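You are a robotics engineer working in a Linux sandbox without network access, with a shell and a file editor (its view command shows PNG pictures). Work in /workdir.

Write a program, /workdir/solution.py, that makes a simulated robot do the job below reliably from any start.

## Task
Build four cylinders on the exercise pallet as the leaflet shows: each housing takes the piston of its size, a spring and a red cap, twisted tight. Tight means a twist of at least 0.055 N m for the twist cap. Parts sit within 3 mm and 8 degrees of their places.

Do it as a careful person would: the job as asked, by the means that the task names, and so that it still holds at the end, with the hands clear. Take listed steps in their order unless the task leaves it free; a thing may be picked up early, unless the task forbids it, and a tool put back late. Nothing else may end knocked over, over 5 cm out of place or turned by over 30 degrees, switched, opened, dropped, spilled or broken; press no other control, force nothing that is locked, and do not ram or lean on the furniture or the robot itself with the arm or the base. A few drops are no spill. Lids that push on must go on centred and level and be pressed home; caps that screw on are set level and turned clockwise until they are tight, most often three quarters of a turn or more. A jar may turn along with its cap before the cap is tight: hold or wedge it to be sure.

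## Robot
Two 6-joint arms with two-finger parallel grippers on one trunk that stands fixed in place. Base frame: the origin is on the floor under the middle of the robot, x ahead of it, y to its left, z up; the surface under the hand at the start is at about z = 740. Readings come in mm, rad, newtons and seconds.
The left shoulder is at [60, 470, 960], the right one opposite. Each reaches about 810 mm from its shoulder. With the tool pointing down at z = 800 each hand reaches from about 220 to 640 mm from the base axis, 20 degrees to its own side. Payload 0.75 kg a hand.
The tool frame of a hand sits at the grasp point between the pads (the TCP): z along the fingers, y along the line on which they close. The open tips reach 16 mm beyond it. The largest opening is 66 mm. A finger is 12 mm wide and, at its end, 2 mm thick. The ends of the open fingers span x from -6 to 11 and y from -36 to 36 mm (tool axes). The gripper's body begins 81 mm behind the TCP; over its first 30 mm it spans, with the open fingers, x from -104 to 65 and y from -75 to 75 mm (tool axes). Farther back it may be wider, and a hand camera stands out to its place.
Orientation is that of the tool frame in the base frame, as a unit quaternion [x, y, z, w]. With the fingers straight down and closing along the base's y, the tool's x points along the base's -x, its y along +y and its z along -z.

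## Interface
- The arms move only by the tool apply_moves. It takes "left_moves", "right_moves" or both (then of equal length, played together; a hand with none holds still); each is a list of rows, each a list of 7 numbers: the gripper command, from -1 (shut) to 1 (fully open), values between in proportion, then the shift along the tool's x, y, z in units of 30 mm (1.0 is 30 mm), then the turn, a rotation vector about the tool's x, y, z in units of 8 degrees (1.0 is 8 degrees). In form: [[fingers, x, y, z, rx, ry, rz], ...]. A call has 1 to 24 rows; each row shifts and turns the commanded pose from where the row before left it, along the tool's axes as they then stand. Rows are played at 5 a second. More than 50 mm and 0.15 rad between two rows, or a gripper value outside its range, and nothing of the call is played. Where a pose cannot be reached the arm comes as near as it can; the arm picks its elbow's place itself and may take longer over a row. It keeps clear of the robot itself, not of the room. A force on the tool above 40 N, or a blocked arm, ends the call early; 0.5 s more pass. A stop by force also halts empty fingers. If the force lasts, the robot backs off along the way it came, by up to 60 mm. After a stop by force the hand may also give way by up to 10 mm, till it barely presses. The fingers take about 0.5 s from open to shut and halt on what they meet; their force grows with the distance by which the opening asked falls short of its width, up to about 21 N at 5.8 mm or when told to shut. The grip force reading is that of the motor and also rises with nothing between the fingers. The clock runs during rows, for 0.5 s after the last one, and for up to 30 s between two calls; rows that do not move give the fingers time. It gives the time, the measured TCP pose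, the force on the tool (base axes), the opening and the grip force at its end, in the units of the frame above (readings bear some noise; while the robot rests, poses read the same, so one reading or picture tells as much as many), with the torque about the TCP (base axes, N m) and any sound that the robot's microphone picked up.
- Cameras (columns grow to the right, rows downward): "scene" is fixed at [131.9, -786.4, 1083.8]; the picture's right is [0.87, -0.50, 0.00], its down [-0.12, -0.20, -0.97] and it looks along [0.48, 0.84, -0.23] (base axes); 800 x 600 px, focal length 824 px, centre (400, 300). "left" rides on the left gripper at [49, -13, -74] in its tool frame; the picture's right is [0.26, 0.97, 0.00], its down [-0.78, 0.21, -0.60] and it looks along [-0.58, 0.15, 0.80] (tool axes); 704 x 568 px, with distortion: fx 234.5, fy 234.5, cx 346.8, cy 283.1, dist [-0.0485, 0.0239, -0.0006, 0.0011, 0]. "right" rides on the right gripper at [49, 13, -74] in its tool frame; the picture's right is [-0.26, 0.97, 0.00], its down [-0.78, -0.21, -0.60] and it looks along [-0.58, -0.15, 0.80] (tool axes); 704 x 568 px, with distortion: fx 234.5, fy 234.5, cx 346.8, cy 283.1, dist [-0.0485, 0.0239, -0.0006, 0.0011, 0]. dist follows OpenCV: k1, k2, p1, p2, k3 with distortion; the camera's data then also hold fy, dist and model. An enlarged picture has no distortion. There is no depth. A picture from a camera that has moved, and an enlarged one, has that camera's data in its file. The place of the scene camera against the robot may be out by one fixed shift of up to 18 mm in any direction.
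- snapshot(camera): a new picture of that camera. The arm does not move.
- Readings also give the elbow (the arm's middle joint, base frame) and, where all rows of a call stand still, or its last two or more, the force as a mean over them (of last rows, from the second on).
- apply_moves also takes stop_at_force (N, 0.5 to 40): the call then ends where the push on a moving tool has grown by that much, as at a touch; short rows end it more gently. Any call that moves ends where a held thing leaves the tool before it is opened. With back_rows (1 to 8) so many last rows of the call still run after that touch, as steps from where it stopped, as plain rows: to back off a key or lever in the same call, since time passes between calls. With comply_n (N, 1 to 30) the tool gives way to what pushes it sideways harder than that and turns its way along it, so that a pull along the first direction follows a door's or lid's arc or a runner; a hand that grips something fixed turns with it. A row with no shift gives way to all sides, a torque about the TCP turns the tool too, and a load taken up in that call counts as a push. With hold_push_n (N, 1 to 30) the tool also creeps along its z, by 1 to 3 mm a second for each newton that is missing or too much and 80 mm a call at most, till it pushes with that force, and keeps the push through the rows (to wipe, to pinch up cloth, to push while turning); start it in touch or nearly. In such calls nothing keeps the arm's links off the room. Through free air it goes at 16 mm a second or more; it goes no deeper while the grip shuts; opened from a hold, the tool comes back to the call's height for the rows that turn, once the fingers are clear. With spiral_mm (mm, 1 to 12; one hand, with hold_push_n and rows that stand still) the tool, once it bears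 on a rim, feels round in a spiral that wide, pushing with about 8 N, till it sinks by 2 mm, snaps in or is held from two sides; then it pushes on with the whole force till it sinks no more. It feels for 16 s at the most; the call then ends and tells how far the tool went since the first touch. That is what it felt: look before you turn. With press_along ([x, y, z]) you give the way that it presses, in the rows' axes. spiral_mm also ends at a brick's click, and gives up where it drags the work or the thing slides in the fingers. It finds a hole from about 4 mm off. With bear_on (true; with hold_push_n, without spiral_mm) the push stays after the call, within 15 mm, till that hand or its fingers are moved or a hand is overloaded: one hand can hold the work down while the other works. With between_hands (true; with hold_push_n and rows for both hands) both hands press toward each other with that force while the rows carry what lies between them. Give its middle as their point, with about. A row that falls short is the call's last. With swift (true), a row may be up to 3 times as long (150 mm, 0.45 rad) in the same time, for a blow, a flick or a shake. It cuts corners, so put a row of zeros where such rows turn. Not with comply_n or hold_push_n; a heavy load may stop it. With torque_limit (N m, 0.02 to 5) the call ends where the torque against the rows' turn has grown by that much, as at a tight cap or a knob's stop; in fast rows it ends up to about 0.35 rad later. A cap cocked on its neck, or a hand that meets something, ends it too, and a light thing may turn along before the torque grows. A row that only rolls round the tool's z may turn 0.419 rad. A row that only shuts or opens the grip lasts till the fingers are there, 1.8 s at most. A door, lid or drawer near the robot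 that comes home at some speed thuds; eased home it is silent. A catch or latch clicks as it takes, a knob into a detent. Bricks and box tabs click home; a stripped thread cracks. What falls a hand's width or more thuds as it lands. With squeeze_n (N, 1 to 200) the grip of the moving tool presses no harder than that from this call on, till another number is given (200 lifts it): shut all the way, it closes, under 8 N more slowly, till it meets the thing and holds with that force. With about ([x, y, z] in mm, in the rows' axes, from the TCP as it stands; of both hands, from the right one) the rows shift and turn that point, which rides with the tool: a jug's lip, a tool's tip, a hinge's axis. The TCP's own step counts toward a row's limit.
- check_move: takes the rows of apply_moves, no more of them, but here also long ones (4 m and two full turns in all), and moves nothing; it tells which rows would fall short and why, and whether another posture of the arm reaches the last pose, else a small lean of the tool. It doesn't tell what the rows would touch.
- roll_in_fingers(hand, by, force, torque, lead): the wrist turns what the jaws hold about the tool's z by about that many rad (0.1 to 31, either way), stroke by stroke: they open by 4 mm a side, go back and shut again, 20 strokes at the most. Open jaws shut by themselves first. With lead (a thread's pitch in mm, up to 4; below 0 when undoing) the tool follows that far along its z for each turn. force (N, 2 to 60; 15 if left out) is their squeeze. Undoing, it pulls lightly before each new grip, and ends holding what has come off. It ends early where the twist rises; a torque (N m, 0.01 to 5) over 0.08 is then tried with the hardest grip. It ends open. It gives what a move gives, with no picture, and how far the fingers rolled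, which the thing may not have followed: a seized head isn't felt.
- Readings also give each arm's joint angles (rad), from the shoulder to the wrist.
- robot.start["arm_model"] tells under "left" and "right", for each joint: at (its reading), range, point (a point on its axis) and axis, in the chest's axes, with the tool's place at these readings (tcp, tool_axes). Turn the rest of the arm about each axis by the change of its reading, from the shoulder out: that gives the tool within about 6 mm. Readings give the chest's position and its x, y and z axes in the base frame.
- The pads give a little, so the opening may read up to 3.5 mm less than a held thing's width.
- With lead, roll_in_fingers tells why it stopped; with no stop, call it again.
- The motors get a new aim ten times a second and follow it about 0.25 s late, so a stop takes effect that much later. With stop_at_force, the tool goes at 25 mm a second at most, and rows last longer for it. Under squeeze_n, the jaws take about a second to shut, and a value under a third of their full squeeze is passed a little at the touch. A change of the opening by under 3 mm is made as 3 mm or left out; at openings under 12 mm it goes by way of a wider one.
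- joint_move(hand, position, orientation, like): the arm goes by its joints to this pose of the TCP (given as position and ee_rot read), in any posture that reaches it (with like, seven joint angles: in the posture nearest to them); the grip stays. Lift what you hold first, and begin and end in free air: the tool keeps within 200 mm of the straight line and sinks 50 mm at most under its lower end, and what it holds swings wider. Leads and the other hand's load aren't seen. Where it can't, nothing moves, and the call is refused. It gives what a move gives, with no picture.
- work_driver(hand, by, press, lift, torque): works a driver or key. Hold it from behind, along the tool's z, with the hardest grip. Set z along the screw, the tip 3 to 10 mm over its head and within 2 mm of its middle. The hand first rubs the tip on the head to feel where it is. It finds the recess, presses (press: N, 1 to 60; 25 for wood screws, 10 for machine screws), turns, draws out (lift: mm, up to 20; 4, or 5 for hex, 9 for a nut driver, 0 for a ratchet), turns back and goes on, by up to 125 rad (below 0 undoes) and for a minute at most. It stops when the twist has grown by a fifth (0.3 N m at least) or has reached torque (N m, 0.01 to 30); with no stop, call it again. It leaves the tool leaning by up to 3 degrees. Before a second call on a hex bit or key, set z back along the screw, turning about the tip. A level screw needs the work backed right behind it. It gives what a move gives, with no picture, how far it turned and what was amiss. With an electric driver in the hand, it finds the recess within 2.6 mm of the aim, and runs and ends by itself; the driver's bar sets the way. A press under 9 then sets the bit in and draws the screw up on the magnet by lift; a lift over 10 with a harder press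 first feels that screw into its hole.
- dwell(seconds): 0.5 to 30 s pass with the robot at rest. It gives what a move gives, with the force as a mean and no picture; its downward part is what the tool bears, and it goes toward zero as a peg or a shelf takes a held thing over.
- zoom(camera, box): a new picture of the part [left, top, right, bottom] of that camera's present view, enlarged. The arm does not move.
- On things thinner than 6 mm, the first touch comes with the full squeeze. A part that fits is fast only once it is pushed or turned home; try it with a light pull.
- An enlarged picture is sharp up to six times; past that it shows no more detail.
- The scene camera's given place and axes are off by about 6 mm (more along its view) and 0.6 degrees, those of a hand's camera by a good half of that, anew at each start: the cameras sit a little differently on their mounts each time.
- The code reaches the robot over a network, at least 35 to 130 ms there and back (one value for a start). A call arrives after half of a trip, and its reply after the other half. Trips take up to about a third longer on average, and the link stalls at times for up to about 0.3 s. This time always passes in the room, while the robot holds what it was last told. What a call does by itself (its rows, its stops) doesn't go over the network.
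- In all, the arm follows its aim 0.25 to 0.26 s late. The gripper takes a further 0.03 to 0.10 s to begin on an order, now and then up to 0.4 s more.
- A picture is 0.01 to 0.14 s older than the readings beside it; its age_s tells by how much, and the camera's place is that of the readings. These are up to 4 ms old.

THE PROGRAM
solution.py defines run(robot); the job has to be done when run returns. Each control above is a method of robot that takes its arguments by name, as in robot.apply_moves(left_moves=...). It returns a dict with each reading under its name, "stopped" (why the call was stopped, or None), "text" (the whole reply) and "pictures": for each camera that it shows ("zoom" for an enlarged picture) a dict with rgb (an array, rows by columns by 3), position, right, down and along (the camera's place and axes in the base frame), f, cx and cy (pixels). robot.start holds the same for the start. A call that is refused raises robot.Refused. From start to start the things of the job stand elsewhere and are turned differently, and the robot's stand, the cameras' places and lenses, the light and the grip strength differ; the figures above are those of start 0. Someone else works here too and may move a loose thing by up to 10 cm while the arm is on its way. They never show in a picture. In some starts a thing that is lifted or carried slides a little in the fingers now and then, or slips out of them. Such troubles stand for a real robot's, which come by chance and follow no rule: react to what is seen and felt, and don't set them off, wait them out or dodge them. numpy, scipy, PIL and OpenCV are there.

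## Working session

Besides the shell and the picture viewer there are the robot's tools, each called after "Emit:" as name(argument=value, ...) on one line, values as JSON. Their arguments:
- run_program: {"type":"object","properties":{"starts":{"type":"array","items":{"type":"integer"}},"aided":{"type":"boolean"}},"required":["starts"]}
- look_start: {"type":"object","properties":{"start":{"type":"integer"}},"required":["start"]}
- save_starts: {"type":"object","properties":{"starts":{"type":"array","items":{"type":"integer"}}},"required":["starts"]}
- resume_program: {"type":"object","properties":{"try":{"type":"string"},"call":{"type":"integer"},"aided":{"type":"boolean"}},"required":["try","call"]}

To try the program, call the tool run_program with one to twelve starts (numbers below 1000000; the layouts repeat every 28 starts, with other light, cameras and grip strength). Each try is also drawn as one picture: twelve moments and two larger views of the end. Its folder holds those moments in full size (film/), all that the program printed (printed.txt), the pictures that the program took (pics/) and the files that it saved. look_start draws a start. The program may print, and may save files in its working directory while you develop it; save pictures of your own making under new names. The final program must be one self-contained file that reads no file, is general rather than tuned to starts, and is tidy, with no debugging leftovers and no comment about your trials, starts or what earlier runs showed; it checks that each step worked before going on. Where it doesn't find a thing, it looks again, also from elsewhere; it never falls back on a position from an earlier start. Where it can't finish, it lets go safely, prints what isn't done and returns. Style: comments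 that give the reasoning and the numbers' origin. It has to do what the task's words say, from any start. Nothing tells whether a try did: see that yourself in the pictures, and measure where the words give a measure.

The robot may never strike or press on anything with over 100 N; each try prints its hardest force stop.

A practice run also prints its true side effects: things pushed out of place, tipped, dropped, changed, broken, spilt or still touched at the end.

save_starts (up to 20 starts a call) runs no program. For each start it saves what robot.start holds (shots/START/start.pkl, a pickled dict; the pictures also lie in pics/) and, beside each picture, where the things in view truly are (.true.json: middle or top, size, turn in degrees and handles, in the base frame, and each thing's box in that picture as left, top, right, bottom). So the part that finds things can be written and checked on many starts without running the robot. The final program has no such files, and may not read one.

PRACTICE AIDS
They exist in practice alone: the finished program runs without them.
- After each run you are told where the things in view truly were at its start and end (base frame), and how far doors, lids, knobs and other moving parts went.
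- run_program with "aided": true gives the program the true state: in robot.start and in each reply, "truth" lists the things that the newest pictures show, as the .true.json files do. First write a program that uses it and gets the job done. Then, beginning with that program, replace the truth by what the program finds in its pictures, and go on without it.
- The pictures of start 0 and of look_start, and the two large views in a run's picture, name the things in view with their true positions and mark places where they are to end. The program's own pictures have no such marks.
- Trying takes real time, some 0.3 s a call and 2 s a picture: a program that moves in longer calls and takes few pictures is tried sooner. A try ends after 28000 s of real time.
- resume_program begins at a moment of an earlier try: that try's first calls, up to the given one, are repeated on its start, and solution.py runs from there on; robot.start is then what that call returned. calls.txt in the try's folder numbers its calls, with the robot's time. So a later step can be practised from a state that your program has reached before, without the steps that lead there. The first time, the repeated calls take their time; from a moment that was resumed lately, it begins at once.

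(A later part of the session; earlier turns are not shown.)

```bash
cd /workdir && cat src/b_vision.py src/c_parts.py
```

```text
from a_base import *  # DEV
# ---------------------------------------------------------------- shapes
# A shape tells which of its edges a camera sees: points, tangents, and for
# each the direction in which the picture gets brighter (zero if unknown).


def ring(r, z, bright=0, centre=(0, 0), step=1.5):
    n = max(12, int(2 * np.pi * r / step))
    a = np.arange(n) * 2 * np.pi / n
    out = np.c_[np.cos(a), np.sin(a), np.zeros(n)]
    return np.c_[r * out + [*centre, z], np.cross(UP, out), bright * out]


def stroke(a, b, bright=(0, 0, 0), step=1.5):
    a, b = np.asarray(a, float), np.asarray(b, float)
    n = max(2, int(norm(b - a) / step))
    t = (np.arange(n)[:, None] + 0.5) / n
    return np.c_[a + t * (b - a), np.tile([*unit(b - a), *bright], (n, 1))]


class Turned:
    """A part of revolution, z up from its foot. Blocks are (r0, r1, z0, z1),
    rims (r, z, +1 if brighter outside), walls (r, z0, z1). A small rim gets as
    many points as a large one, since it tells as much."""
    freedom = 5

    def __init__(self, colour, blocks, rims, walls, step):
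        self.colour, self.walls, self.step = colour, walls, step
        self.rims = np.concatenate([ring(*r, step=min(step, r[0] / 7)) for r in rims])
        self.radius = max(b[1] for b in blocks)
        self.height = max(b[3] for b in blocks)
        solid = np.zeros((300, 240), np.uint8)  # 0.1 mm cells, z from -2
        for r0, r1, z0, z1 in blocks:
            solid[round(z0 * 10) + 20:round(z1 * 10) + 21, round(r0 * 10):round(r1 * 10) + 1] = 1
        self.solid = cv2.erode(solid, np.ones((5, 5), np.uint8))

    def hides(self, P, eye):
        d = unit(eye - P)
        mid = (([0, 0, self.height / 2] - P) * d).sum(1)
        reach = np.hypot(self.radius, self.height / 2)
        hidden = norm(P + d * np.maximum(mid, 0)[:, None] - [0, 0, self.height / 2], axis=1) < reach
        t = np.maximum(mid[hidden, None] + np.arange(-reach, reach, 0.7), 0.5)
        X = P[hidden, None] + d[hidden, None] * t[..., None]
        i = np.clip(X[..., 2] * 10 + 20.5, 0, 299).astype(int)
        j = np.minimum(np.hypot(X[..., 0], X[..., 1]) * 10 + 0.5, 239).astype(int)
        hidden[hidden] = self.solid[i, j].any(1)
        return hidden

    def edges(self, eye):
        E = [self.rims]
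        for (r, z0, z1), s in itertools.product(self.walls, (1, -1)):
            a = np.arctan2(eye[1], eye[0]) + s * np.arccos(min(1, r / np.hypot(*eye[:2])))
            E.append(stroke(r * level(a) + z0 * UP, r * level(a) + z1 * UP, step=self.step))
        E = np.concatenate(E)
        return E[~self.hides(E[:, :3], eye)]


class Convex:
    """A convex solid that may stand in the line of sight."""

    def __init__(self, corners):
        self.corners = np.array(corners, float)
        self.faces = np.unique(ConvexHull(self.corners).equations.round(6), axis=0)

    def hides(self, P, eye):
        a = P @ self.faces[:, :3].T + self.faces[:, 3]
        b = self.faces[:, :3] @ eye + self.faces[:, 3]
        t = a / np.where(a == b, 1e-9, a - b)
        enter = np.where(a > 0, t, 0).max(1)
        leave = np.where(b > 0, t, 1).min(1)
        return (enter < leave) & ~((a > 0) & (b > 0)).any(1)


def finger_corners(side, width, length):
    """The hand's frame has the tool's axes and its origin midway between the
    fingertips. A fingertip is 10 x 1.5 mm; the slopes of its four faces were
    measured in the hand cameras' pictures."""
    return [[x, side * (width / 2 + y), -d] for d in (0, length)
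            for x in (-5.05 - 0.343 * d, 5.05 + 0.193 * d)
            for y in (0.14 + 0.093 * d, 1.68 + 0.463 * d)]


class Fingers:
    freedom, colour = 3, None

    def __init__(self, width):
        self.width = width
        self.solids = []
        for s in (1, -1):
            self.solids.append(Convex(finger_corners(s, width, 60)))
            self.solids.append(Convex([[x, s * (width / 2 + y), z] for x, z in
                                       ((-22, -46), (14, -46), (-32, -62), (25, -58), (-32, -100), (25, -100))
                                       for y in (7, 28)]))

    def hides(self, P, eye):
        return np.any([c.hides(P, eye) for c in self.solids], 0)

    def edges(self, eye):
        E = []
        for s in (1, -1):
            C = np.array(finger_corners(s, self.width, 25))
            ray = C - eye
            side = np.cross(ray.mean(0), [0, 1, 0])
            flat = np.c_[ray[:, 1], ray @ unit(side)] / (ray @ unit(ray.mean(0)))[:, None]
            hull = ConvexHull(flat).vertices
            for i, j in zip(hull, np.roll(hull, 1)):
                if min(i, j) < 4:  # corners 4 to 7 are only where the model ends
                    out = unit(np.cross(ray[i], ray[j]))
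                    E.append(stroke(C[i], C[j], out * np.sign(out @ (C[i] - C.mean(0))), 0.8))
        return np.concatenate(E)


class Coil:
    """The spring: black wire, so both of its outlines are dark inside."""
    freedom, colour = 6, None
    radius, height, wire = 7.0, 17.45, 0.45

    def __init__(self):
        turn = np.linspace(0, 5.47, 490)
        z = np.interp(turn, [0, 0.72, 4.75, 5.47], [0.45, 1.03, 16.42, 17.0])  # its ends are wound close
        self.line = np.c_[6.55 * np.cos(2 * np.pi * turn), 6.55 * np.sin(2 * np.pi * turn), z]
        self.along = unit(np.gradient(self.line, axis=0))

    def hides(self, P, eye):
        return np.zeros(len(P), bool)

    def edges(self, eye):
        """Only where the ground shows beside the wire; turns that overlap in the picture have no edge between them."""
        line, along = self.line[::3], self.along[::3]
        out = unit(np.cross(along, line - eye))
        E = np.concatenate([np.c_[line + s * self.wire * out, along, s * out] for s in (1, -1)])
        nearest = (unit(E[:, :3] + 0.2 * E[:, 6:] - eye) @ unit(self.line - eye).T).max(1)
        return E[np.sqrt(2 - 2 * np.minimum(nearest, 1)) * norm(E[:, :3] - eye, axis=1) > self.wire + 0.08]


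# ---------------------------------------------------------------- pictures


def colours(rgb, table, s=1.0):
    """Which pixels have which colour. Each is taken relative to the bare table,
    which cancels the camera's cast; the bounds lie in the gaps between the
    clusters that the things form in log(red/green) and log(blue/green).
    A strictness s below 1 lets in highlights and reflections too."""
    red, green, blue = np.moveaxis(np.log((rgb + 6.0) / (table + 6.0)), -1, 0)
    a, b, light = (red - green) / s, (blue - green) / s, (red + green + blue) / 3
    return {"green": (a < -0.3) & (b < -0.1), "blue": b > 0.38, "red": a > 0.85,
            "yellow": (b < -0.6) & (a > 0.1), "brass": (b < -0.48) & (a > 0.1),
            "silver": (abs(a - 0.19 / s) < 0.12 / s ** 2) & (abs(b - 0.07 / s) < 0.13 / s ** 2) & (light > -0.6 / s),
            "table": (np.hypot(a, b) < 0.14) & (light > -0.9), "light": light}


class View:
    """A picture, with its camera's pose (right, down, along as x, y, z) and the
    colour that this camera gives the table."""

    def __init__(self, picture, camera, table):
        self.rgb, self.camera, self.table = picture["rgb"], camera, table
        self.f = picture["f"]
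        self.centre = np.array([picture["cx"], picture["cy"]]) - 0.5
        if np.any(picture.get("dist", 0)):
            K = np.array([[self.f, 0, self.centre[0]], [0, picture["fy"], self.centre[1]], [0, 0, 1]])
            flat = K.copy()
            flat[1, 1] = self.f
            self.rgb = cv2.undistort(self.rgb, K, np.array(picture["dist"]), None, flat)
        # The square root evens out the grain between dark and bright parts.
        self.root = np.sqrt(self.rgb.astype(np.float32) + 8)
        self.smooth = cv2.GaussianBlur(self.root, (0, 0), 0.8)
        self.covers = []  # (shape, pose) of things that may stand in the way
        self.maps = {}

    @property
    def eye(self):
        return self.camera[:3, 3]

    def pixel(self, P):
        d = (P - self.eye) @ self.camera[:3, :3]
        return self.centre + self.f * d[..., :2] / np.maximum(d[..., 2:], 1.0)

    def ray(self, uv):
        xy = (np.asarray(uv, float) - self.centre) / self.f
        return np.concatenate([xy, np.ones_like(xy[..., :1])], -1) @ self.camera[:3, :3].T

    def depth(self, p):
        return (p - self.eye) @ self.camera[:3, 2]

    def sample(self, image, uv):
        uv = uv.astype(np.float32)
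        return cv2.remap(image, uv[..., 0], uv[..., 1], cv2.INTER_LINEAR, borderMode=cv2.BORDER_REPLICATE)

    def shows(self, P):
        uv = self.pixel(P)
        seen = (uv > 3).all(1) & (uv < np.array(self.rgb.shape[1::-1]) - 4).all(1) & (self.depth(P) > 15)
        for shape, T in self.covers:
            if seen.any():
                back = inv(T)
                seen[seen] = ~shape.hides(apply(back, P[seen]), apply(back, self.eye))
        return seen

    def outline(self, shape, T, every=1):
        """The visible edges: points, pixels, normals and signs of contrast."""
        E = shape.edges(apply(inv(T), self.eye))[::every]
        P = apply(T, E[:, :3])
        seen = self.shows(P)
        E, P = E[seen], P[seen]
        uv = self.pixel(P)
        t = unit(self.pixel(P + 0.05 * E[:, 3:6] @ T[:3, :3].T) - uv)
        n = np.c_[-t[:, 1], t[:, 0]]
        sign = np.sign(((self.pixel(P + 0.05 * E[:, 6:] @ T[:3, :3].T) - uv) * n).sum(1))
        return P, uv, n, sign

    def beside(self, colour):
        """1 within 3 pixels of this colour, else 0: only there can a part's edge be."""
        if colour not in self.maps:
            mask = np.ones(self.rgb.shape[:2], np.uint8)
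            if colour:
                mask &= colours(self.smooth ** 2 - 8, self.table, 0.45)[colour]
            self.maps[colour] = cv2.dilate(cv2.medianBlur(mask, 3), np.ones((7, 7), np.uint8)).astype(np.float32)
        return self.maps[colour]

    def edge_maps(self, scale, pad, colour):
        """How well an edge fits at each pixel of the shrunk picture: 16
        directions of rising brightness, then 8 of any change of colour."""
        if (scale, pad, colour) not in self.maps:
            im = cv2.resize(self.root, None, fx=scale, fy=scale, interpolation=cv2.INTER_AREA)
            im = cv2.GaussianBlur(im, (0, 0), 0.6)
            gx, gy = (cv2.Sobel(im, cv2.CV_32F, *k, scale=0.125) for k in ((1, 0), (0, 1)))
            whole = (gx ** 2 + gy ** 2).mean(2) + 1e-6
            full = 255 * (cv2.resize(self.beside(colour), im.shape[1::-1], interpolation=cv2.INTER_AREA) > 0.3)
            maps = []
            for k in range(24):
                g = gx * np.cos(k * np.pi / 8) + gy * np.sin(k * np.pi / 8)
                g = np.maximum(g.mean(2), 0) ** 2 if k < 16 else (g ** 2).mean(2)
                m = (full * g / (g + 0.04) * (g / whole) ** 3).astype(np.uint8)
                m = cv2.blur(cv2.dilate(m, np.ones((2, 2), np.uint8), anchor=(0, 0)), (2, 2))
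                maps.append(np.pad(m, pad))
            self.maps[scale, pad, colour] = np.array(maps)
        return self.maps[scale, pad, colour]

    def search(self, shape, guesses, reach, grain, keep=6):
        """Slide each guessed pose over the picture by up to reach mm, in steps
        of about grain mm; the best (score, pose) pairs."""
        per_mm = self.f / max(self.depth(guesses[0][:3, 3]), 30)
        scale = min(1.0, round(1 / (grain * per_mm), 2))
        r = int(reach * per_mm * scale) + 1
        windows = sliding_window_view(self.edge_maps(scale, r + 1, shape.colour), (2 * r + 1,) * 2, (1, 2))
        found = []
        for T in guesses:
            P, uv, n, sign = self.outline(shape, T, 2)
            if len(P) < 15:
                continue
            way = np.round(np.arctan2(n[:, 1], n[:, 0]) / (np.pi / 8)).astype(int)
            way = np.where(sign == 0, 16 + way % 8, (way + 8 * (sign < 0)) % 16)
            u, v = np.round((uv + 0.5) * scale + 0.5).astype(int).T
            score = windows[way, v, u].sum(0, dtype=np.uint32)
            dv, du = np.unravel_index(score.argmax(), score.shape)
            mid = P.mean(0)
            now, then = self.ray(self.pixel(mid)), self.ray(self.pixel(mid) + np.array([du - r, dv - r]) / scale)
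            found.append((score.max() / 255 / (len(P) + 10), shifted(T, (then - now) * self.depth(mid))))
        return sorted(found, key=SCORE, reverse=True)[:keep]

    def refine(self, shape, T, spans=(8, 5, 3, 2), freedom=None):
        """Pull the shape's edges onto the picture's, looking ever fewer pixels
        to each side. Gives the share of its edges that were found, and the pose."""
        free = freedom or shape.freedom
        score = 0.0
        for span in spans:
            P, uv, n, sign = self.outline(shape, T)
            if len(P) < 15:
                return 0.0, T
            o = np.arange(-1.5 * span - 1, 1.5 * span + 1.1, 0.5)
            line = uv[:, None] + n[:, None] * o[:, None]
            along = np.c_[n[:, 1], -n[:, 0]][:, None]
            profile = sum(self.sample(self.smooth, line + k * along) for k in (-1.5, 0, 1.5)) / 3
            step = profile[:, 2:] - profile[:, :-2]
            g = np.where(sign[:, None] == 0, np.sqrt((step ** 2).mean(2)), sign[:, None] * step.mean(2))
            before, here, after = g[:, :-2], g[:, 1:-1], g[:, 2:]
            peak = np.maximum(here - 0.04, 0) ** 2 * (here > before) * (here >= after)
            strength = peak / (peak + 0.1 ** 2) * self.sample(self.beside(shape.colour), line[:, 2:-2])
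            place = o[2:-2] + np.clip(0.25 * (before - after) / np.minimum(before - 2 * here + after, -1e-6), -0.25, 0.25)
            J = np.stack([((self.pixel(P + 0.01 * d) - uv) * n).sum(1) * 100 for d in np.eye(3)], 1)
            mid = P.mean(0)
            J = np.c_[J, np.cross(P - mid, J) @ T[:3, :3]][:, :free]
            if free == 5:  # a part of revolution must tip about a point of its axis
                mid = T[:3, 3] + T[:3, 2] * ((mid - T[:3, 3]) @ T[:3, 2])
                J[:, 3:] = (np.cross(P - mid, J[:, :3]) @ T[:3, :3])[:, :2]
            x, rows = np.zeros(free), np.arange(len(P))
            for _ in range(6):
                miss = place - (J @ x)[:, None]
                weight = strength * np.exp(-0.5 * (miss / (0.55 * span)) ** 2)
                best = weight.argmax(1)
                w, miss = weight[rows, best], miss[rows, best]
                x += np.linalg.solve((J.T * w) @ J + np.diag([0.05] * 3 + [10.0] * 3)[:free, :free], (J.T * w) @ miss)
            x = np.r_[x, np.zeros(6 - free)]
            T = shifted(turned(T, rot(T[:3, :3] @ x[3:]), mid), x[:3])
            score = w.sum() / (len(w) + 10)
            self.last = P, uv, n, miss, w  # DEV
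        return score, T

    def find(self, shape, guesses, reach, grain, keep=6, freedom=None):
        """The best (score, pose) near these guesses. A wide pull can lead edges that lie
        close together astray, so the best slides are also tried with a narrow one."""
        slid = [T for _, T in self.search(shape, guesses, reach, grain, keep)]
        rough = sorted((self.refine(shape, T, (10, 7, 4), freedom) for T in slid), key=SCORE, reverse=True)
        fine = [self.refine(shape, T, (4, 3, 2), freedom) for _, T in rough[:3]]
        fine += [self.refine(shape, T, (2, 2, 2), freedom) for T in slid[:3]]
        return max(fine, key=SCORE, default=(0.0, guesses[0]))

    def at_depths(self, guesses, mid, steps):
        """The guesses moved along the line of sight by these many mm."""
        return [shifted(T, d * unit(apply(T, mid) - self.eye)) for T in guesses for d in steps]
from b_vision import *  # DEV
# ---------------------------------------------------------------- the things
# All sizes are in mm and were measured by fitting outlines to enlarged pictures.

TABLE, BOARD, PLATE, POCKET = 740.0, 748.0, 792.7, 3.85
CLEAR = 0.55  # true fits find a larger share of a part's edges than this, false ones a smaller
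POCKETS = {"far left": (56, 34.1), "far right": (56, -34.1), "near left": (-56, 34.1), "near right": (-56, -34.1)}


class Pallet:
    """The top plate, seen from its middle: pockets, centre hole, outline, label."""
    freedom, colour = 6, None

    def __init__(self):
        E = [ring(2.75, 0, 1, step=0.7)]
        for c in POCKETS.values():
            E += [ring(21.75, 0, -1, c, 4), ring(20.7, 0, 1, c)]
        L, W, cut = 83.1, 57.2, 11
        C = [(L, W - cut, 0), (L - cut, W, 0), (cut - L, W, 0), (-L, W - cut, 0)]
        C += [(-x, -y, 0) for x, y, _ in C]
        E += [stroke(a, b, step=2.5) for a, b in zip(C, C[1:] + C[:1])]
        C = np.array([(-22.65, -57.1, 0), (28, -57.1, 0), (28, -41.1, 0), (-22.65, -41.1, 0)])
        E += [stroke(a, b, np.cross(UP, unit(b - a))) for a, b in zip(C, np.roll(C, -1, 0))]
        self.top = np.concatenate(E)
        self.floors = [(ring(20.6, -POCKET, 0, c), c) for c in POCKETS.values()]

    def edges(self, eye):
        E = [self.top]
        for F, c in self.floors:
            d = eye - F[:, :3]
            E.append(F[norm(F[:, :2] - d[:, :2] * F[:, 2:3] / d[:, 2:] - c, axis=1) < 20.2])
        return np.concatenate(E)


@dataclass(eq=False)
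class Kind:
    name: str
    shape: object
    hull: list  # cylinders (r, z0, z1) that enclose it
    tilts: tuple  # the ways it can rest: (degrees, number of directions)
    spot: float  # the radius of the patch of colour that it makes from above
    grain: float  # the step in which it is sought in a picture
    grip: float  # the height on its axis at which the fingertips take it
    past: float  # how far they reach past the axis
    width: float  # what lies between them then
    short: float  # how far short of its place it comes down
    dip: float  # the angle by which it is tipped then: its far edge low, or below 0 its near edge
    # Heights of its foot over the pocket's floor:
    mouth: float  # as it begins to go in
    safe: float  # from which it may be let go
    goal: float  # to which the fingers take it
    seat: float  # when it is home
    squeeze: float = 200
    makeshifts: tuple = ()  # other grips on it as it lies: (height on its axis, width, degrees from crosswise)

    def __post_init__(self):
        self.middle = UP * self.shape.height / 2
        self.skin = np.concatenate([ring(r, z, step=6)[:, :3] for r, z0, z1 in self.hull for z in (z0, z1)])
        self.bulk = Convex(self.skin + 1.5 * unit(self.skin - self.middle))


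def housing(colour, bore):
    shape = Turned(colour, [(17.35, 20, 0.65, 24.15), (17.35, 19.4, 0, 25), (bore, 12.3, 0, 24), (0, 20, 0.65, 4)],
                   [(20, 0.65, 0), (20, 24.15, 0), (19.4, 25, 0), (17.35, 25, 1), (12.3, 24, -1), (bore, 24, 1)],
                   [(20, 0.65, 24.15)], 1.5)
    return Kind(colour + " housing", shape, [(20, 0, 25)], ((0, 1), (20, 8), (90, 12)), spot=18, grain=1.0,
                grip=15, past=2, width=40, short=2.8, dip=4 * DEG, mouth=POCKET, safe=2.95, goal=1.4, seat=0)


def piston(colour, r, dip):
    shape = Turned(colour, [(0, r, 0.5, 3.95), (0, 4.27, 0, 23.8), (0, 3.7, 0, 24.4)],
                   [(r, 0.5, 0), (r, 3.95, 0), (4.27, 23.8, 0), (3.7, 24.4, 0), (1.9, 24.4, 1), (4.27, 3.95, 0)],
                   [(r, 0.5, 3.95), (4.27, 3.95, 23.8)], 0.9)
    return Kind(colour + " piston", shape, [(r, 0, 4), (4.3, 4, 24.4)], ((0, 1), (27, 10), (102, 30)), spot=6, grain=0.7,
                grip=17, past=2, width=8.5, short=2.8, dip=dip * DEG, mouth=24, safe=19, goal=17, seat=2.95,
                makeshifts=((2.2, 2 * r, 0), (12.2, 25, 90)))


PALLET = Pallet()
GREEN, YELLOW, SILVER = housing("green", 10.8), housing("yellow", 10.8), housing("silver", 8.5)
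BLUE, BRASS = piston("blue", 9.75, 7), piston("brass", 7.8, 4)  # the brass one has less play, and wedges if tipped far
ROD_ENDS = {kind: Turned(kind.shape.colour, [(0, 4.27, 0, 23.8), (0, 3.7, 0, 24.4)],
                         [(4.27, 23.8, 0), (3.7, 24.4, 0), (1.9, 24.4, 1)], [(4.27, 22, 23.8)], 0.4) for kind in (BLUE, BRASS)}
SPRING = Kind("black spring", Coil(), [(7, 0, 17.45)], ((0, 1), (90, 19)), spot=6, grain=0.5,
              grip=11.5, past=2, width=14, short=1.8, dip=-8 * DEG, mouth=26.4, safe=23.8, goal=20.5, seat=6.4,
              squeeze=8, makeshifts=((8.7, 18, 0), (8.7, 19, 90)))
CAP = Kind("red cap", Turned("red", [(4.9, 20, 4.4, 7.2), (5.2, 19.2, 4.4, 8), (4.9, 14, 0, 7.2)],
                             [(20, 4.4, 0), (20, 7.2, 0), (4.9, 7.4, 1)], [(20, 4.4, 7.2)], 1.5),
           [(15, 0, 4.4), (20, 4.4, 8)], ((0, 1), (18, 6)), spot=18, grain=1.0,
           grip=5, past=0, width=40, short=2.0, dip=-5 * DEG, mouth=24, safe=23.6, goal=22.0, seat=21.95)
KINDS = GREEN, YELLOW, SILVER, CAP, BLUE, BRASS, SPRING  # the large ones first

# What the leaflet shows in each pocket, in the order of its steps. The far
# pockets come first, so that no hand has to reach over a part just set in.
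LEAFLET = {"far left": (SILVER, BRASS, SPRING, CAP), "far right": (YELLOW, BLUE, SPRING, CAP),
           "near left": (GREEN, BLUE, SPRING, CAP), "near right": (GREEN, BLUE, SPRING, CAP)}


def tipped(T, mid, tilts):
    """T, tipped about its point mid by each (degrees, number of directions)."""
    return [turned(T, rot(T[:3, :3] @ level(2 * np.pi * k / n) * t * DEG), apply(T, mid))
            for t, n in tilts for k in range(n)]


def outside(flat, height):
    """The distance from a prism, given those from its wall and from its ends."""
    return np.hypot(np.maximum(flat, 0), np.maximum(height, 0)) + np.minimum(np.maximum(flat, height), 0)


class Part:
    def __init__(self, kind, T):
        self.kind, self.pose = kind, T
        self.gaps = None  # mm by mm round it, the distance from the board and the hoses

    @property
    def middle(self):
        return apply(self.pose, self.kind.middle)

    @property
    def lowest(self):
        return apply(self.pose, self.kind.skin)[:, 2].min()

    @property
    def lies(self):
        return abs(self.pose[2, 2]) < 0.5

    def distance(self, P):
        Q = apply(inv(self.pose), P)
        r = np.hypot(Q[:, 0], Q[:, 1])
        return np.min([outside(r - R, np.maximum(z0 - Q[:, 2], Q[:, 2] - z1)) for R, z0, z1 in self.kind.hull])

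    def headroom(self, P):
        """The least distance of these points from the low things round it.
        Off its map there may be a plug, 10 mm high, anywhere."""
        if self.gaps is None:
            return np.inf
        cell = np.round(P[:, :2] - self.middle[:2]).astype(int) + len(self.gaps) // 2
        mapped = ((cell >= 0) & (cell < len(self.gaps))).all(1)
        flat = np.where(mapped, self.gaps[tuple(np.where(mapped, cell.T, 0))], -30)
        return outside(flat, P[:, 2] - np.where(mapped, BOARD, TABLE + 10)).min()
```

```bash
cd /workdir && cat src/d_arm.py src/e_room.py src/h_planning.py
```

```text
from c_parts import *  # DEV
# ---------------------------------------------------------------- the arms
# Lengths as robot.start["arm_model"] gives them. All six joints are counted
# here alike for both arms: three about z, three about y.

SHOULDER = {"left": np.array([60.0, 470, 960]), "right": np.array([60.0, -470, 960])}
UPPER, FORE, WRIST = np.array([59.55, 0, 300]), 300.0, 199.7
TIP = pose(p=(2.5, 0, 16))  # the hand's frame in the tool's
# The joints' ends, and the ranges for planning: these leave room for corrections,
# and keep the elbow and the wrist from getting straight.
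ENDS = np.array([[-3.05, -1.81, 0.22, -3.05, 0.02, -3.05], [3.05, 1.22, 3.1, 3.05, 2.19, 3.05]])
RANGES = np.array([[-2.7, -1.7, 0.48, -2.7, 0.25, -2.7], [2.7, 1.2, 2.95, 2.7, 2.1, 2.7]])
# A joint moves only once its aim leads it by its band of friction (rad), and
# bears a load by leading further (N m per rad). Both are from the readings.
BAND = np.array([2.0, 17, 10.5, 3.5, 3.5, 3.5]) / 1000
STIFFNESS = np.array([67.0, 235, 270, 15, 122, 10])


def about_y(a):
    return np.array([[np.cos(a), 0, np.sin(a)], [0, 1, 0], [-np.sin(a), 0, np.cos(a)]])


def about_z(a):
    return np.array([[np.cos(a), -np.sin(a), 0], [np.sin(a), np.cos(a), 0], [0, 0, 1]])


def forward(side, q):
    A = about_z(q[0]) @ about_y(q[1])
    B = A @ about_y(q[2])
    R = B @ about_z(q[3]) @ about_y(q[4]) @ about_z(q[5])
    return pose(R, SHOULDER[side] + A @ UPPER + B[:, 2] * FORE + R[:, 2] * WRIST)


def inverse(side, T):
    """The joints for a pose of the tool; out of reach, the elbow is straight."""
    w = T[:3, 3] - T[:3, 2] * WRIST - SHOULDER[side]
    upper, kink = norm(UPPER), np.arctan2(UPPER[0], UPPER[2])
    bend = np.arccos(np.clip((w @ w - upper ** 2 - FORE ** 2) / (2 * upper * FORE), -1, 1))
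    az = np.arctan2(w[1], w[0])
    lift = np.arctan2(np.hypot(*w[:2]), w[2]) - np.arctan2(FORE * np.sin(bend), upper + FORE * np.cos(bend))
    M = (about_z(az) @ about_y(lift + bend)).T @ T[:3, :3]
    return np.array([az, lift - kink, bend + kink, np.arctan2(M[1, 2], M[0, 2]),
                     np.arccos(np.clip(M[2, 2], -1, 1)), np.arctan2(M[2, 1], -M[2, 0])])


def within(q, bounds):
    return (q > bounds[0]).all() and (q < bounds[1]).all()


def leaning(az, lean, roll=0.0):
    """Axes of a hand that points down, leaning toward az, its camera below."""
    return about_z(az) @ about_y(np.pi - lean) @ about_z(roll)


def camera_of(picture):
    axes = np.c_[picture["right"], picture["down"], picture["along"]]
    return pose(Rotation.from_matrix(axes).as_matrix(), picture["position"])


class Mishap(Exception):
    """Something went wrong that another try may mend."""


class Arm:
    def __init__(self, robot, side):
        self.robot, self.side = robot, side
        self.errors = np.zeros(12)  # joint offsets, turn of the camera, shift of the shoulder
        self.read(robot.start)
        self.lens = {k: v for k, v in robot.start["pictures"][side].items() if k != "rgb"}
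        self.size = np.array(robot.start["pictures"][side]["rgb"].shape[1::-1], float)
        self.given_mount = inv(self.hand) @ camera_of(self.lens)
        self.aim, self.opening = forward(side, self.q), 66.0
        self.sag = np.array([0, -0.012, 0, 0, -0.002, 0])  # the middle of each band, learnt as it goes
        self.way = np.zeros(6)  # the way each joint last moved
        self.adrift = False
        self.home = pose(leaning(0, 0), [330, 0.7 * SHOULDER[side][1], 900])
        self.table = np.full(3, 128.0)  # the table's colour in its camera
        self.held = None  # the part in the fingers, its pose in the hand's frame
        self.span = 0.0  # its width between them

    def read(self, reply):
        """The joints are worked out from the tool's pose, which reads finer than they do."""
        R = Rotation.from_quat(reply[self.side + "_ee_rot"]).as_matrix()
        self.q = inverse(self.side, pose(R, reply[self.side + "_position"]))
        self.width = reply[self.side + "_width"]
        self.reply = reply

    def hand_at(self, q, errors=None):
        e = self.errors if errors is None else errors
        return shifted(forward(self.side, q + e[:6]), e[9:]) @ TIP

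    def mount(self, errors=None):
        return pose(rot((self.errors if errors is None else errors)[6:9])) @ self.given_mount

    @property
    def hand(self):
        return self.hand_at(self.q)

    @property
    def load(self):
        """The held part, in the base frame."""
        return Part(self.held.kind, self.hand @ self.held.pose)

    def joints(self, H):
        return inverse(self.side, shifted(H @ inv(TIP), -self.errors[9:])) - self.errors[:6]

    def reaches(self, H):
        return within(self.joints(H), RANGES)

    def bearing(self, p):
        """The azimuth of a point, seen from the shoulder."""
        return np.arctan2(p[1] - SHOULDER[self.side][1], p[0] - SHOULDER[self.side][0])

    def slant(self, p, outward=0.6):
        """A way down to p, per mm of height, on which waist, shoulder and elbow
        all keep moving, so that none rests somewhere within its band."""
        return outward * (level(self.bearing(p)) + level(self.bearing(p) + np.pi / 2) / 3) - UP

    def play(self, aims, **options):
        """Send the tool's commanded pose through these poses, a row to each."""
        poses, rows = [self.aim], []
        for T in aims:
            d, a = apart(poses[-1], T)
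            n = int(max(d / 48, a / 0.14)) + 1  # a row's limits are 50 mm and 0.15 rad
            poses += [between(poses[-1], T, (k + 1) / n) for k in range(n)]
        for A, B in zip(poses, poses[1:]):
            if not within(inverse(self.side, B), ENDS):
                raise Mishap("a joint would come to its end")
            step = inv(A) @ B
            rows.append([float(x) for x in (self.opening / 33 - 1, *step[:3, 3] / 30, *rotvec(step[:3, :3]) / (8 * DEG))])
        for k in range(0, len(rows), 24):
            self.read(self.robot.apply_moves(**{self.side + "_moves": rows[k:k + 24]}, **options))
            self.aim = poses[min(k + 24, len(rows))]
            if self.reply["stopped"]:
                self.halted()
            if "out of reach" in self.reply["text"]:
                self.fall_short()

    def aim_for(self, q):
        return forward(self.side, np.clip(q, ENDS[0] + 0.01, ENDS[1] - 0.01))

    def halted(self):
        """After a stop the commanded pose is the measured one."""
        self.aim, self.way = self.aim_for(self.q), np.zeros(6)
        raise Mishap(self.reply["stopped"])

    def fall_short(self):
        """The robot has then changed its commanded pose, which can only be guessed until anchor sets it."""
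        self.aim, self.way, self.adrift = self.aim_for(self.q + self.sag), np.zeros(6), True
        raise Mishap("the arm fell short")

    def anchor(self):
        """Set the commanded pose outright. The hand must be in free air."""
        quaternion = Rotation.from_matrix(self.aim[:3, :3]).as_quat()
        self.read(self.robot.joint_move(hand=self.side, position=self.aim[:3, 3].tolist(), orientation=quaternion.tolist(),
                                        like=self.reply[self.side + "_joint angles"]))
        self.adrift = False
        if self.reply["stopped"]:
            self.halted()

    def follow(self, path):
        """Lead the joints along a path of readings."""
        aims, last = [], self.q
        for q in path:
            moving = abs(q - last) > 0.0009
            self.way = np.where(moving, np.sign(q - last), self.way)
            last = np.where(moving, q, last)
            aims.append(self.aim_for(q + self.sag + self.way * BAND))
        self.play(aims + aims[-1:])
        if abs(path[-1] - self.q).max() > 0.045: note("LAG", self.side, (path[-1] - self.q) * 1e3, self.q, self.reply["text"][:60].replace("\n", " "))  # DEV
        if abs(path[-1] - self.q).max() > 0.08 and not self.adrift:  # friction makes half of that at the most
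            self.fall_short()
        self.sag += 0.15 * np.clip(path[-1] - self.q, -0.02, 0.02)

    def arc(self, q, lift=0.0):
        """Joints on the way to q, easing in and out at 5 rows a second. The
        shoulder rises by lift (rad) first, and comes down last."""
        d, a = apart(self.hand, self.hand_at(q))
        n = int(max(d / 30, a / 0.09, abs(q - self.q).max() / 0.12) + 25 * lift) + 2
        t = np.linspace(0, 1, n + 1)[1:, None]
        along = (1 - np.cos(np.pi * t)) / 2
        if lift:
            along = (1 - np.cos(np.pi * np.clip(1.25 * t - 0.125, 0, 1))) / 2
        return list(self.q + (q - self.q) * along - lift * np.sin(np.pi * t) * np.eye(6)[1])

    def line(self, A, B, step):
        """Joints on the straight way from A to B, step mm apart."""
        d, a = apart(A, B)
        n = int(max(d / step, a / 0.06)) + 1
        return [self.joints(between(A, B, (k + 1) / n)) for k in range(n)]

    def glide(self, H, step=6.0):
        self.follow(self.line(self.hand, H, step))

    def rise(self, height):
        self.glide(shifted(self.hand, UP * height), 5)

    @property
    def lag(self):
        """How far the hand is above its command. Each mm that it grows at a touch is about 0.7 N."""
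        return self.hand[2, 3] - self.aim[2, 3]

    def shift(self, d, step=3.0):
        """Shift the command alone: the wrist's aims then pick up no noise."""
        n = int(norm(d) / step) + 1
        self.play([shifted(self.aim, np.multiply(d, (k + 1) / n)) for k in range(n)])

    def home_in(self, H, way, bounds, point=(0, 0, 0)):
        """Bring a point of the hand down the way to where H has it. A small correcting step would leave
        some joints stuck and jerk others, so after a miss it backs off and comes
        down again with its command corrected. True once it is within bounds (outward, sideways, up)."""
        def missing():
            return apply(self.hand, point) - apply(H, point)

        if missing()[2] > 10:
            self.glide(shifted(H, -10 * way))
        for _ in range(7):
            # A good part of each miss is chance, so it is corrected by two thirds.
            end = shifted(self.aim, -missing() * (1 if missing()[2] > 6 else 0.67))
            aims = [shifted(end, -way * h) for h in (14, 10, 6.5, 3.5, 1.2, 0)]
            if missing()[2] > 6:
                aims = aims[2:]
            else:  # each joint's aim has to cross its band before the joint turns back
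                now = inverse(self.side, self.aim)
                back = inverse(self.side, aims[0]) - now
                slack = np.clip(4 * back, -2 * BAND, 2 * BAND) - [0, 0.004, 0, 0, 0, 0]
                aims = [forward(self.side, now + slack + back * t) for t in (0.3, 0.7, 1)] + aims
            self.play(aims)
            miss = missing() @ about_z(self.bearing(H[:3, 3]))
            note("    home", miss)  # DEV
            if (abs(miss) < bounds).all():
                return True
        return False

    def bearing_down(self, H, force, onward=None):
        """The aim at which the hand stands at H and presses straight down with
        this force, its joints on the point of moving toward the pose onward."""
        q = self.joints(H)
        lever = np.array([H[2, 3] - self.hand_at(q + 1e-4 * e)[2, 3] for e in np.eye(6)]) * 10  # in m
        way = 0 if onward is None else np.clip((self.joints(onward) - q) / 0.002, -1, 1)
        return forward(self.side, q + self.sag + way * np.minimum(BAND, 0.008) + force * lever / STIFFNESS)

    def twist(self, p):
        """The torque on the tool about the upright through p, in N m; it includes the joints' friction."""
        lever = ((self.hand @ inv(TIP))[:3, 3] - p) / 1000
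        return (self.reply[self.side + "_ft_torque"] + np.cross(lever, self.reply[self.side + "_force"]))[2]

    def fingers(self, opening, squeeze=200):
        self.opening = min(opening, 66.0)
        self.play([self.aim] * 3, squeeze_n=squeeze)

    def look(self, point=None, half=None):
        """A picture; given a point, enlarged to half mm on each side of it."""
        if point is None:
            picture = self.robot.snapshot(camera=self.side)["pictures"][self.side]
        else:
            L = self.lens
            d = apply(inv(self.hand @ self.mount()), point)
            across = unit(np.cross([0, 1, 0], d))
            rim = [d + s * half * v for v in (across, unit(np.cross(d, across))) for s in (1, -1)]
            K = np.array([[L["f"], 0, L["cx"]], [0, L["fy"], L["cy"]], [0, 0, 1]])
            uv = cv2.projectPoints(np.array(rim), np.zeros(3), np.zeros(3), K, np.array(L["dist"]))[0][:, 0]
            box = self.size * np.clip((np.ptp(uv, axis=0) / self.size).max(), 1 / 6, 0.99)  # sharp up to six times
            corner = np.clip((uv.min(0) + uv.max(0) - box) / 2, 0, self.size - box - 0.01)
            picture = self.robot.zoom(camera=self.side, box=[float(x) for x in (*corner, *corner + box)])["pictures"]["zoom"]
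        view = View(picture, self.hand @ self.mount(), self.table)
        view.covers = [(Fingers(self.width), self.hand)]
        return view
from d_arm import *  # DEV
# ---------------------------------------------------------------- keeping clear

# The pallet in its holder, as three boxes: half length, half width and top.
HOLDER = ((105, 82, 753), (100, 75, 775), (84, 58, PLATE))
WALL = 595.0  # the table ends at a wall 600 mm to the left of the pallet's middle
BODY = 155.0  # check_move finds the hand clear of the robot's body when all of it is ahead of this x


@cache
def hand_points(width):
    """Points on the hand's skin. Past the fingers, the sizes are those given
    for the gripper's body and seen in the scene camera's pictures, with 3 mm to spare."""
    P = []
    for side, d in itertools.product((1, -1), (0, 3, 6, 10, 15, 21, 28, 36, 46, 60)):
        C = np.array(finger_corners(side, width, d)[4:])
        P += [*C, *(C[:2] + C[2:]) / 2]
    for xs, half, zs in (((33, 65), 31, (-73, -104)),  # the camera
                         ((-33, 28), 78, (-94, -127)),  # the rails
                         ((-109, -70), 28, (-119, -165)),  # the bracket across from the camera
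                         ((-35, 35), 35, (-170, -250))):  # the wrist
        P += itertools.product(xs, np.linspace(-half, half, 7), zs)
    return np.array(P, float)


class Room:
    """What the hands must keep clear of."""

    def __init__(self):
        self.pallet = None
        self.loose = []
        self.built = {pocket: [] for pocket in POCKETS}
        self.tried = []  # the hand's poses in the grasps made for the present step

    @property
    def parts(self):
        return sum(self.built.values(), self.loose)

    def floor(self, pocket):
        return apply(self.pallet, [*POCKETS[pocket], -POCKET])

    def tried_on(self, part):
        return [H for H in self.tried if norm(H[:3, 3] - part.middle) < 25]

    def fixtures(self, P):
        """The distance of each point from the holder, the leaflet, the wall and the robot's body."""
        Q = apply(inv(self.pallet), P)
        gaps = [outside((abs(Q[:, :2]) - [length, width]).max(1), P[:, 2] - top) for length, width, top in HOLDER]
        # The leaflet stands 190 mm or more behind the pallet's middle and leans back by 30 degrees.
        front = (190 - Q[:, 0]) * np.cos(30 * DEG) + (P[:, 2] - TABLE) * np.sin(30 * DEG)
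        return np.min(gaps + [outside(abs(Q[:, 1]) - 200, front), WALL - Q[:, 1], P[:, 0] - BODY], 0)

    def clearance(self, P, spare=()):
        """The least distance of these points from all but the spared parts."""
        gaps = [P[:, 2].min() - TABLE, self.fixtures(P).min()]
        gaps += [part.distance(P) for part in self.parts
                 if part not in spare and norm(P - part.middle, axis=1).min() < 50]
        return min(gaps)

    def covers(self, spare=()):
        """The parts that may hide others in a picture."""
        return [(part.kind.shape, part.pose) for part in self.parts if part not in spare]
from g_calibration import *  # DEV
# ---------------------------------------------------------------- planning
# The fingers always close across a part's axis. What counts then is the pitch,
# the angle between the hand and that axis: it is the hand's lean once the part
# is upright, and the far pockets are within reach only with a good lean.

PRESS = 22.0  # N on a cap while it is turned; with the joints' friction it stays short of the stop at 40
SPREAD = 28  # the fingers' opening on a cap's top, which leaves each 4 mm to its edge
STAGES = ((-175, 0), (-175, -65), (-175, 65), (-230, 0))  # bare table that both arms reach, from the pallet


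@dataclass
class Grasp:
    cost: float
    arm: Arm
    hand: np.ndarray
    way: np.ndarray  # the way in, per mm of height
    span: float
    opening: float


def gripping(kind, turn, pitch, past):
    """The hand's pose in the part's frame."""
    R = leaning(turn, pitch)
    return pose(R, UP * kind.grip + R[:, 2] * past)


def carrying(X, foot, az, tilt, toward):
    """The pose of a hand that leans toward az and puts the foot of a part
    held as X there, the part's top tipped toward another azimuth."""
    R = swing(X[:3, 2], UP)
    R = rot(tilt * level(toward + np.pi / 2)) @ about_z(az + np.pi / 2 - np.arctan2(R[1, 1], R[0, 1])) @ R
    return pose(R, foot - R @ X[:3, 3])


def strain(arm, H):
    """A cost for a pose: the forearm's roll is the softest joint, near a straight wrist
    or elbow small steps take large turns, the shoulder ends soon, and a hand turned round comes in backward."""
    q = arm.joints(H)
    return 1.2 * abs(q[3]) + np.maximum([0.45 - q[4], 0.9 - q[2], q[1] - 1.16, abs(q[5]) - 0.8], 0) @ [7, 4, 80, 0.8]


def reaches_along(arm, H, way):
    return all(arm.reaches(shifted(H, -way * back)) for back in (-3, 40))


def way_in(room, arm, kind, X, pocket):
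    """The best (cost, azimuth of the hand) for setting in a part held as X; None if there is none."""
    floor, options = room.floor(pocket), []
    for turn in np.arange(-70, 71, 10) * DEG:
        az = arm.bearing(floor) + turn
        H = carrying(X, floor + UP * kind.safe, az, kind.dip, arm.bearing(floor))
        lean = angle(H[:3, 2], -UP) / DEG  # past 50 degrees the camera is too low to see into the housing
        if lean < 50 and reaches_along(arm, H, arm.slant(floor)):
            options.append((2 * abs(turn) + strain(arm, H) + 0.4 * max(0, lean - 40), az, H))
    for cost, az, H in sorted(options, key=SCORE):
        if room.clearance(apply(H, hand_points(kind.width + 14)), room.built[pocket]) > 3:
            return cost, az
    return None


def frames(part):
    """The part's frame with its y level; for a spring, with either end as its top."""
    axis = part.pose[:3, 2]
    for z in (axis, -axis) if part.kind is SPRING else (axis,):
        y = unit(np.cross(UP, z)) if abs(z[2]) < 0.9999 else np.array([0, 1.0, 0])
        yield pose(np.c_[np.cross(y, z), y, z], part.middle - z * part.kind.middle[2])


def proper_grips(room, arm, part, pocket):
    """The hand's poses that take the part as it is set in, as (cost of the way onward, pose, width)."""
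    kind = part.kind
    # Straight in if it can be, and with some degrees to spare; else by way of
    # the table, where a part can be stood up, or at the least turned round.
    direct = {pitch: way_in(room, arm, kind, inv(gripping(kind, 0, pitch * DEG, kind.past)), pocket) for pitch in range(5, 60, 5)}
    onward = {pitch: 22 for pitch in range(-110, 111, 10)}
    onward |= {pitch: 12 + 0.2 * max(0, abs(pitch - 25) - 30) for pitch in range(-30, 71, 5)}
    onward |= {pitch: route[0] + (12, 1, 0)[sum(bool(direct.get(pitch + d)) for d in (-5, 5))]
               for pitch, route in direct.items() if route}
    for F, turn, pitch in itertools.product(frames(part), range(0, 360, 15), onward):
        H = F @ gripping(kind, turn * DEG, pitch * DEG, kind.past)
        lean = angle(H[:3, 2], -UP)
        if lean < 53 * DEG and abs(H[2, 1]) < 0.52:  # else the camera or a fingertip would touch the table
            if part.lies:  # a leaning fingertip then reaches low enough with its corner
                H = F @ gripping(kind, turn * DEG, pitch * DEG, kind.past * (1 - np.sin(lean) - abs(H[2, 1])))
            yield onward[pitch], H, kind.width


def makeshift_grips(part):
    """The same for grips that only serve to fetch a lying part from where the hand can hardly turn: end to
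    end, or on a piston's disc. The fingers close on a level line, their lower corners 2.2 mm over the table.
    If they close askew, the part turns or is held by its corners."""
    heading = np.arctan2(part.pose[1, 2], part.pose[0, 2])
    leans = np.outer([1, -1], [10, 20, 30, 35, 40, 43, 45, 47, 49]).ravel() * DEG
    for (height, span, turn), side, askew, lean in itertools.product(
            part.kind.makeshifts if part.lies else (), (0, 180), range(-42, 43, 7), leans):
        az = heading + (turn + side + askew) * DEG
        p = apply(part.pose, UP * height) + 4 * np.sin(lean) * level(az)
        p[2] = max(part.lowest + 2.2 + 5.05 * abs(np.sin(lean)), 0 if turn else p[2] - 3)
        yield 26 + 0.008 * askew ** 2, pose(leaning(az, lean), p), span


def approach(room, arm, part, H, span):
    """The best way in and opening for the hand's pose H, as a Grasp; None if it would hit something."""
    p, best = H[:3, 3], None
    ways = arm.slant(p), arm.slant(p, 0.3), H[:3, 2] / -H[2, 2], -UP
    for (i, way), (j, spare) in itertools.product(enumerate(ways), enumerate((16, 11, 7))):
        cost = 0.4 * i + 0.6 * j
        if (best and cost >= best.cost) or not reaches_along(arm, H, way):
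            continue
        P = apply(H, hand_points(span + spare))
        P = np.concatenate([P - way * back for back in (0, 4, 8, 13, 19, 27, 38)])
        hard, soft = room.clearance(P, [part]), part.headroom(P)
        own = part.distance(P)
        # The edge of the board or a hose only nudges a finger aside.
        cost += 2.5 * max(0, 4 - hard) + 1.5 * max(0, 3 - soft) + 1.5 * max(0, 3.5 - own)
        if hard > 1 and soft > -4 and own > 1 and (not best or cost < best.cost):
            best = Grasp(cost, arm, H, way, span, span + spare)
    return best


def plan(room, arms, part, pocket):
    """The best grasp on a part that is meant for this pocket; None if there is none."""
    options, best = [], None
    for arm in arms:
        for cost, H, span in (*proper_grips(room, arm, part, pocket), *makeshift_grips(part)):
            if arm.reaches(H):
                again = sum(apart(H, failed)[1] < 25 * DEG for failed in room.tried_on(part))
                cost += strain(arm, H) + 8 * abs(H[2, 1]) + 2 * abs(angle(H[:3, 2], -UP) - 22 * DEG) + 5 * again
                options.append((cost, arm, H, span))
    for cost, arm, H, span in sorted(options, key=SCORE):
        if best and cost >= best.cost:
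            break
        grasp = approach(room, arm, part, H, span)
        if grasp and (not best or grasp.cost + cost < best.cost):
            best = grasp
            best.cost += cost
    return best


def way_down(room, arms, arm, pocket):
    """The hand's pose that sets the held part down on the table for a better
    grasp: on its foot, or so nearly that it rights itself, or else lying."""
    kind, X = arm.held.kind, arm.held.pose
    stages = [apply(room.pallet, [x, y, TABLE - PLATE]) for x, y in STAGES]
    space = [min([70] + [norm(part.middle - p) for part in room.loose]) for p in stages]
    stages = [p for p, free in zip(stages, space) if free == max(space)]
    lying = sorted(itertools.product(range(-16, 33, 8), range(-36, 37, 12)), key=norm)
    for tilt, spin in [(0, 0), (6, 0), (12, 0), (18, 0)] + [(kind.tilts[-1][0] + more, spin) for more, spin in lying]:
        R = about_y(tilt * DEG) @ about_z(spin * DEG - np.arctan2(X[2, 1], X[2, 0]))  # tipped so as to bring the hand upright
        options = []
        for stage in stages if tilt < 45 else stages[:1]:
            parts = [Part(kind, pose(about_z(az * DEG) @ R, stage)) for az in range(0, 360, 20)]
            poses = [shifted(part.pose, UP * (TABLE - part.lowest)) @ inv(X) for part in parts]
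            poses = sorted((H for H in poses if reaches_along(arm, H, -UP)
                            and room.clearance(apply(H, hand_points(arm.span + 14))) > 1.2), key=lambda H: strain(arm, H))
            for H in poses if tilt > 45 else poses[:1]:  # a standing part is the same from all sides
                grasp = plan(room, arms, Part(kind, H @ X if tilt > 45 else pose(p=stage)), pocket)
                options.append((strain(arm, H) + (grasp.cost if grasp else 99), H))
        if options:
            return min(options, key=SCORE)[1]
    return None


def lookout(room, arms, pocket):
    """An arm and its pose for a slanting look into a pocket's housing, between the fingers. The first arm is preferred."""
    top, options = room.floor(pocket) + 25 * UP, []
    for arm, lean in itertools.product(arms, range(15, 45, 5)):
        R = leaning(arm.bearing(top), lean * DEG)
        H = pose(R, top - 50 * R[:, 2])
        if arm.reaches(H):
            options.append((lean + 7 * arms.index(arm), arm, H))
    return min(options, key=SCORE)[1:]


def strokes(room, arms, pocket):
    """The arm, and its poses 4 degrees apart, for turning this pocket's cap by 52 degrees
    clockwise. The first arm is preferred. A leaning fingertip bears with its lower corner."""
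    top, options = apply(room.built[pocket][-1].pose, UP * CAP.shape.height), []
    for arm, lean, turn in itertools.product(arms, range(15, 50, 5), range(-30, 31, 10)):
        axes = [leaning(arm.bearing(top) + (turn + a) * DEG, lean * DEG) for a in range(26, -27, -4)]
        poses = [pose(R, top - R @ [5.05, 0, 0]) for R in axes]
        if all(reaches_along(arm, H, arm.slant(top)) and within(inverse(arm.side, arm.bearing_down(H, PRESS)), RANGES)
               and room.clearance(apply(H, hand_points(SPREAD)), room.built[pocket]) > 3 for H in (poses[0], poses[-1])):
            cost = max(strain(arm, H) for H in poses) + abs(turn * DEG) + abs(lean - 25) * DEG + 1.5 * arms.index(arm)
            options.append((cost, arm, poses))
    if not options:
        raise Unfinished("neither hand can twist a cap")
    return min(options, key=SCORE)[1:]
```

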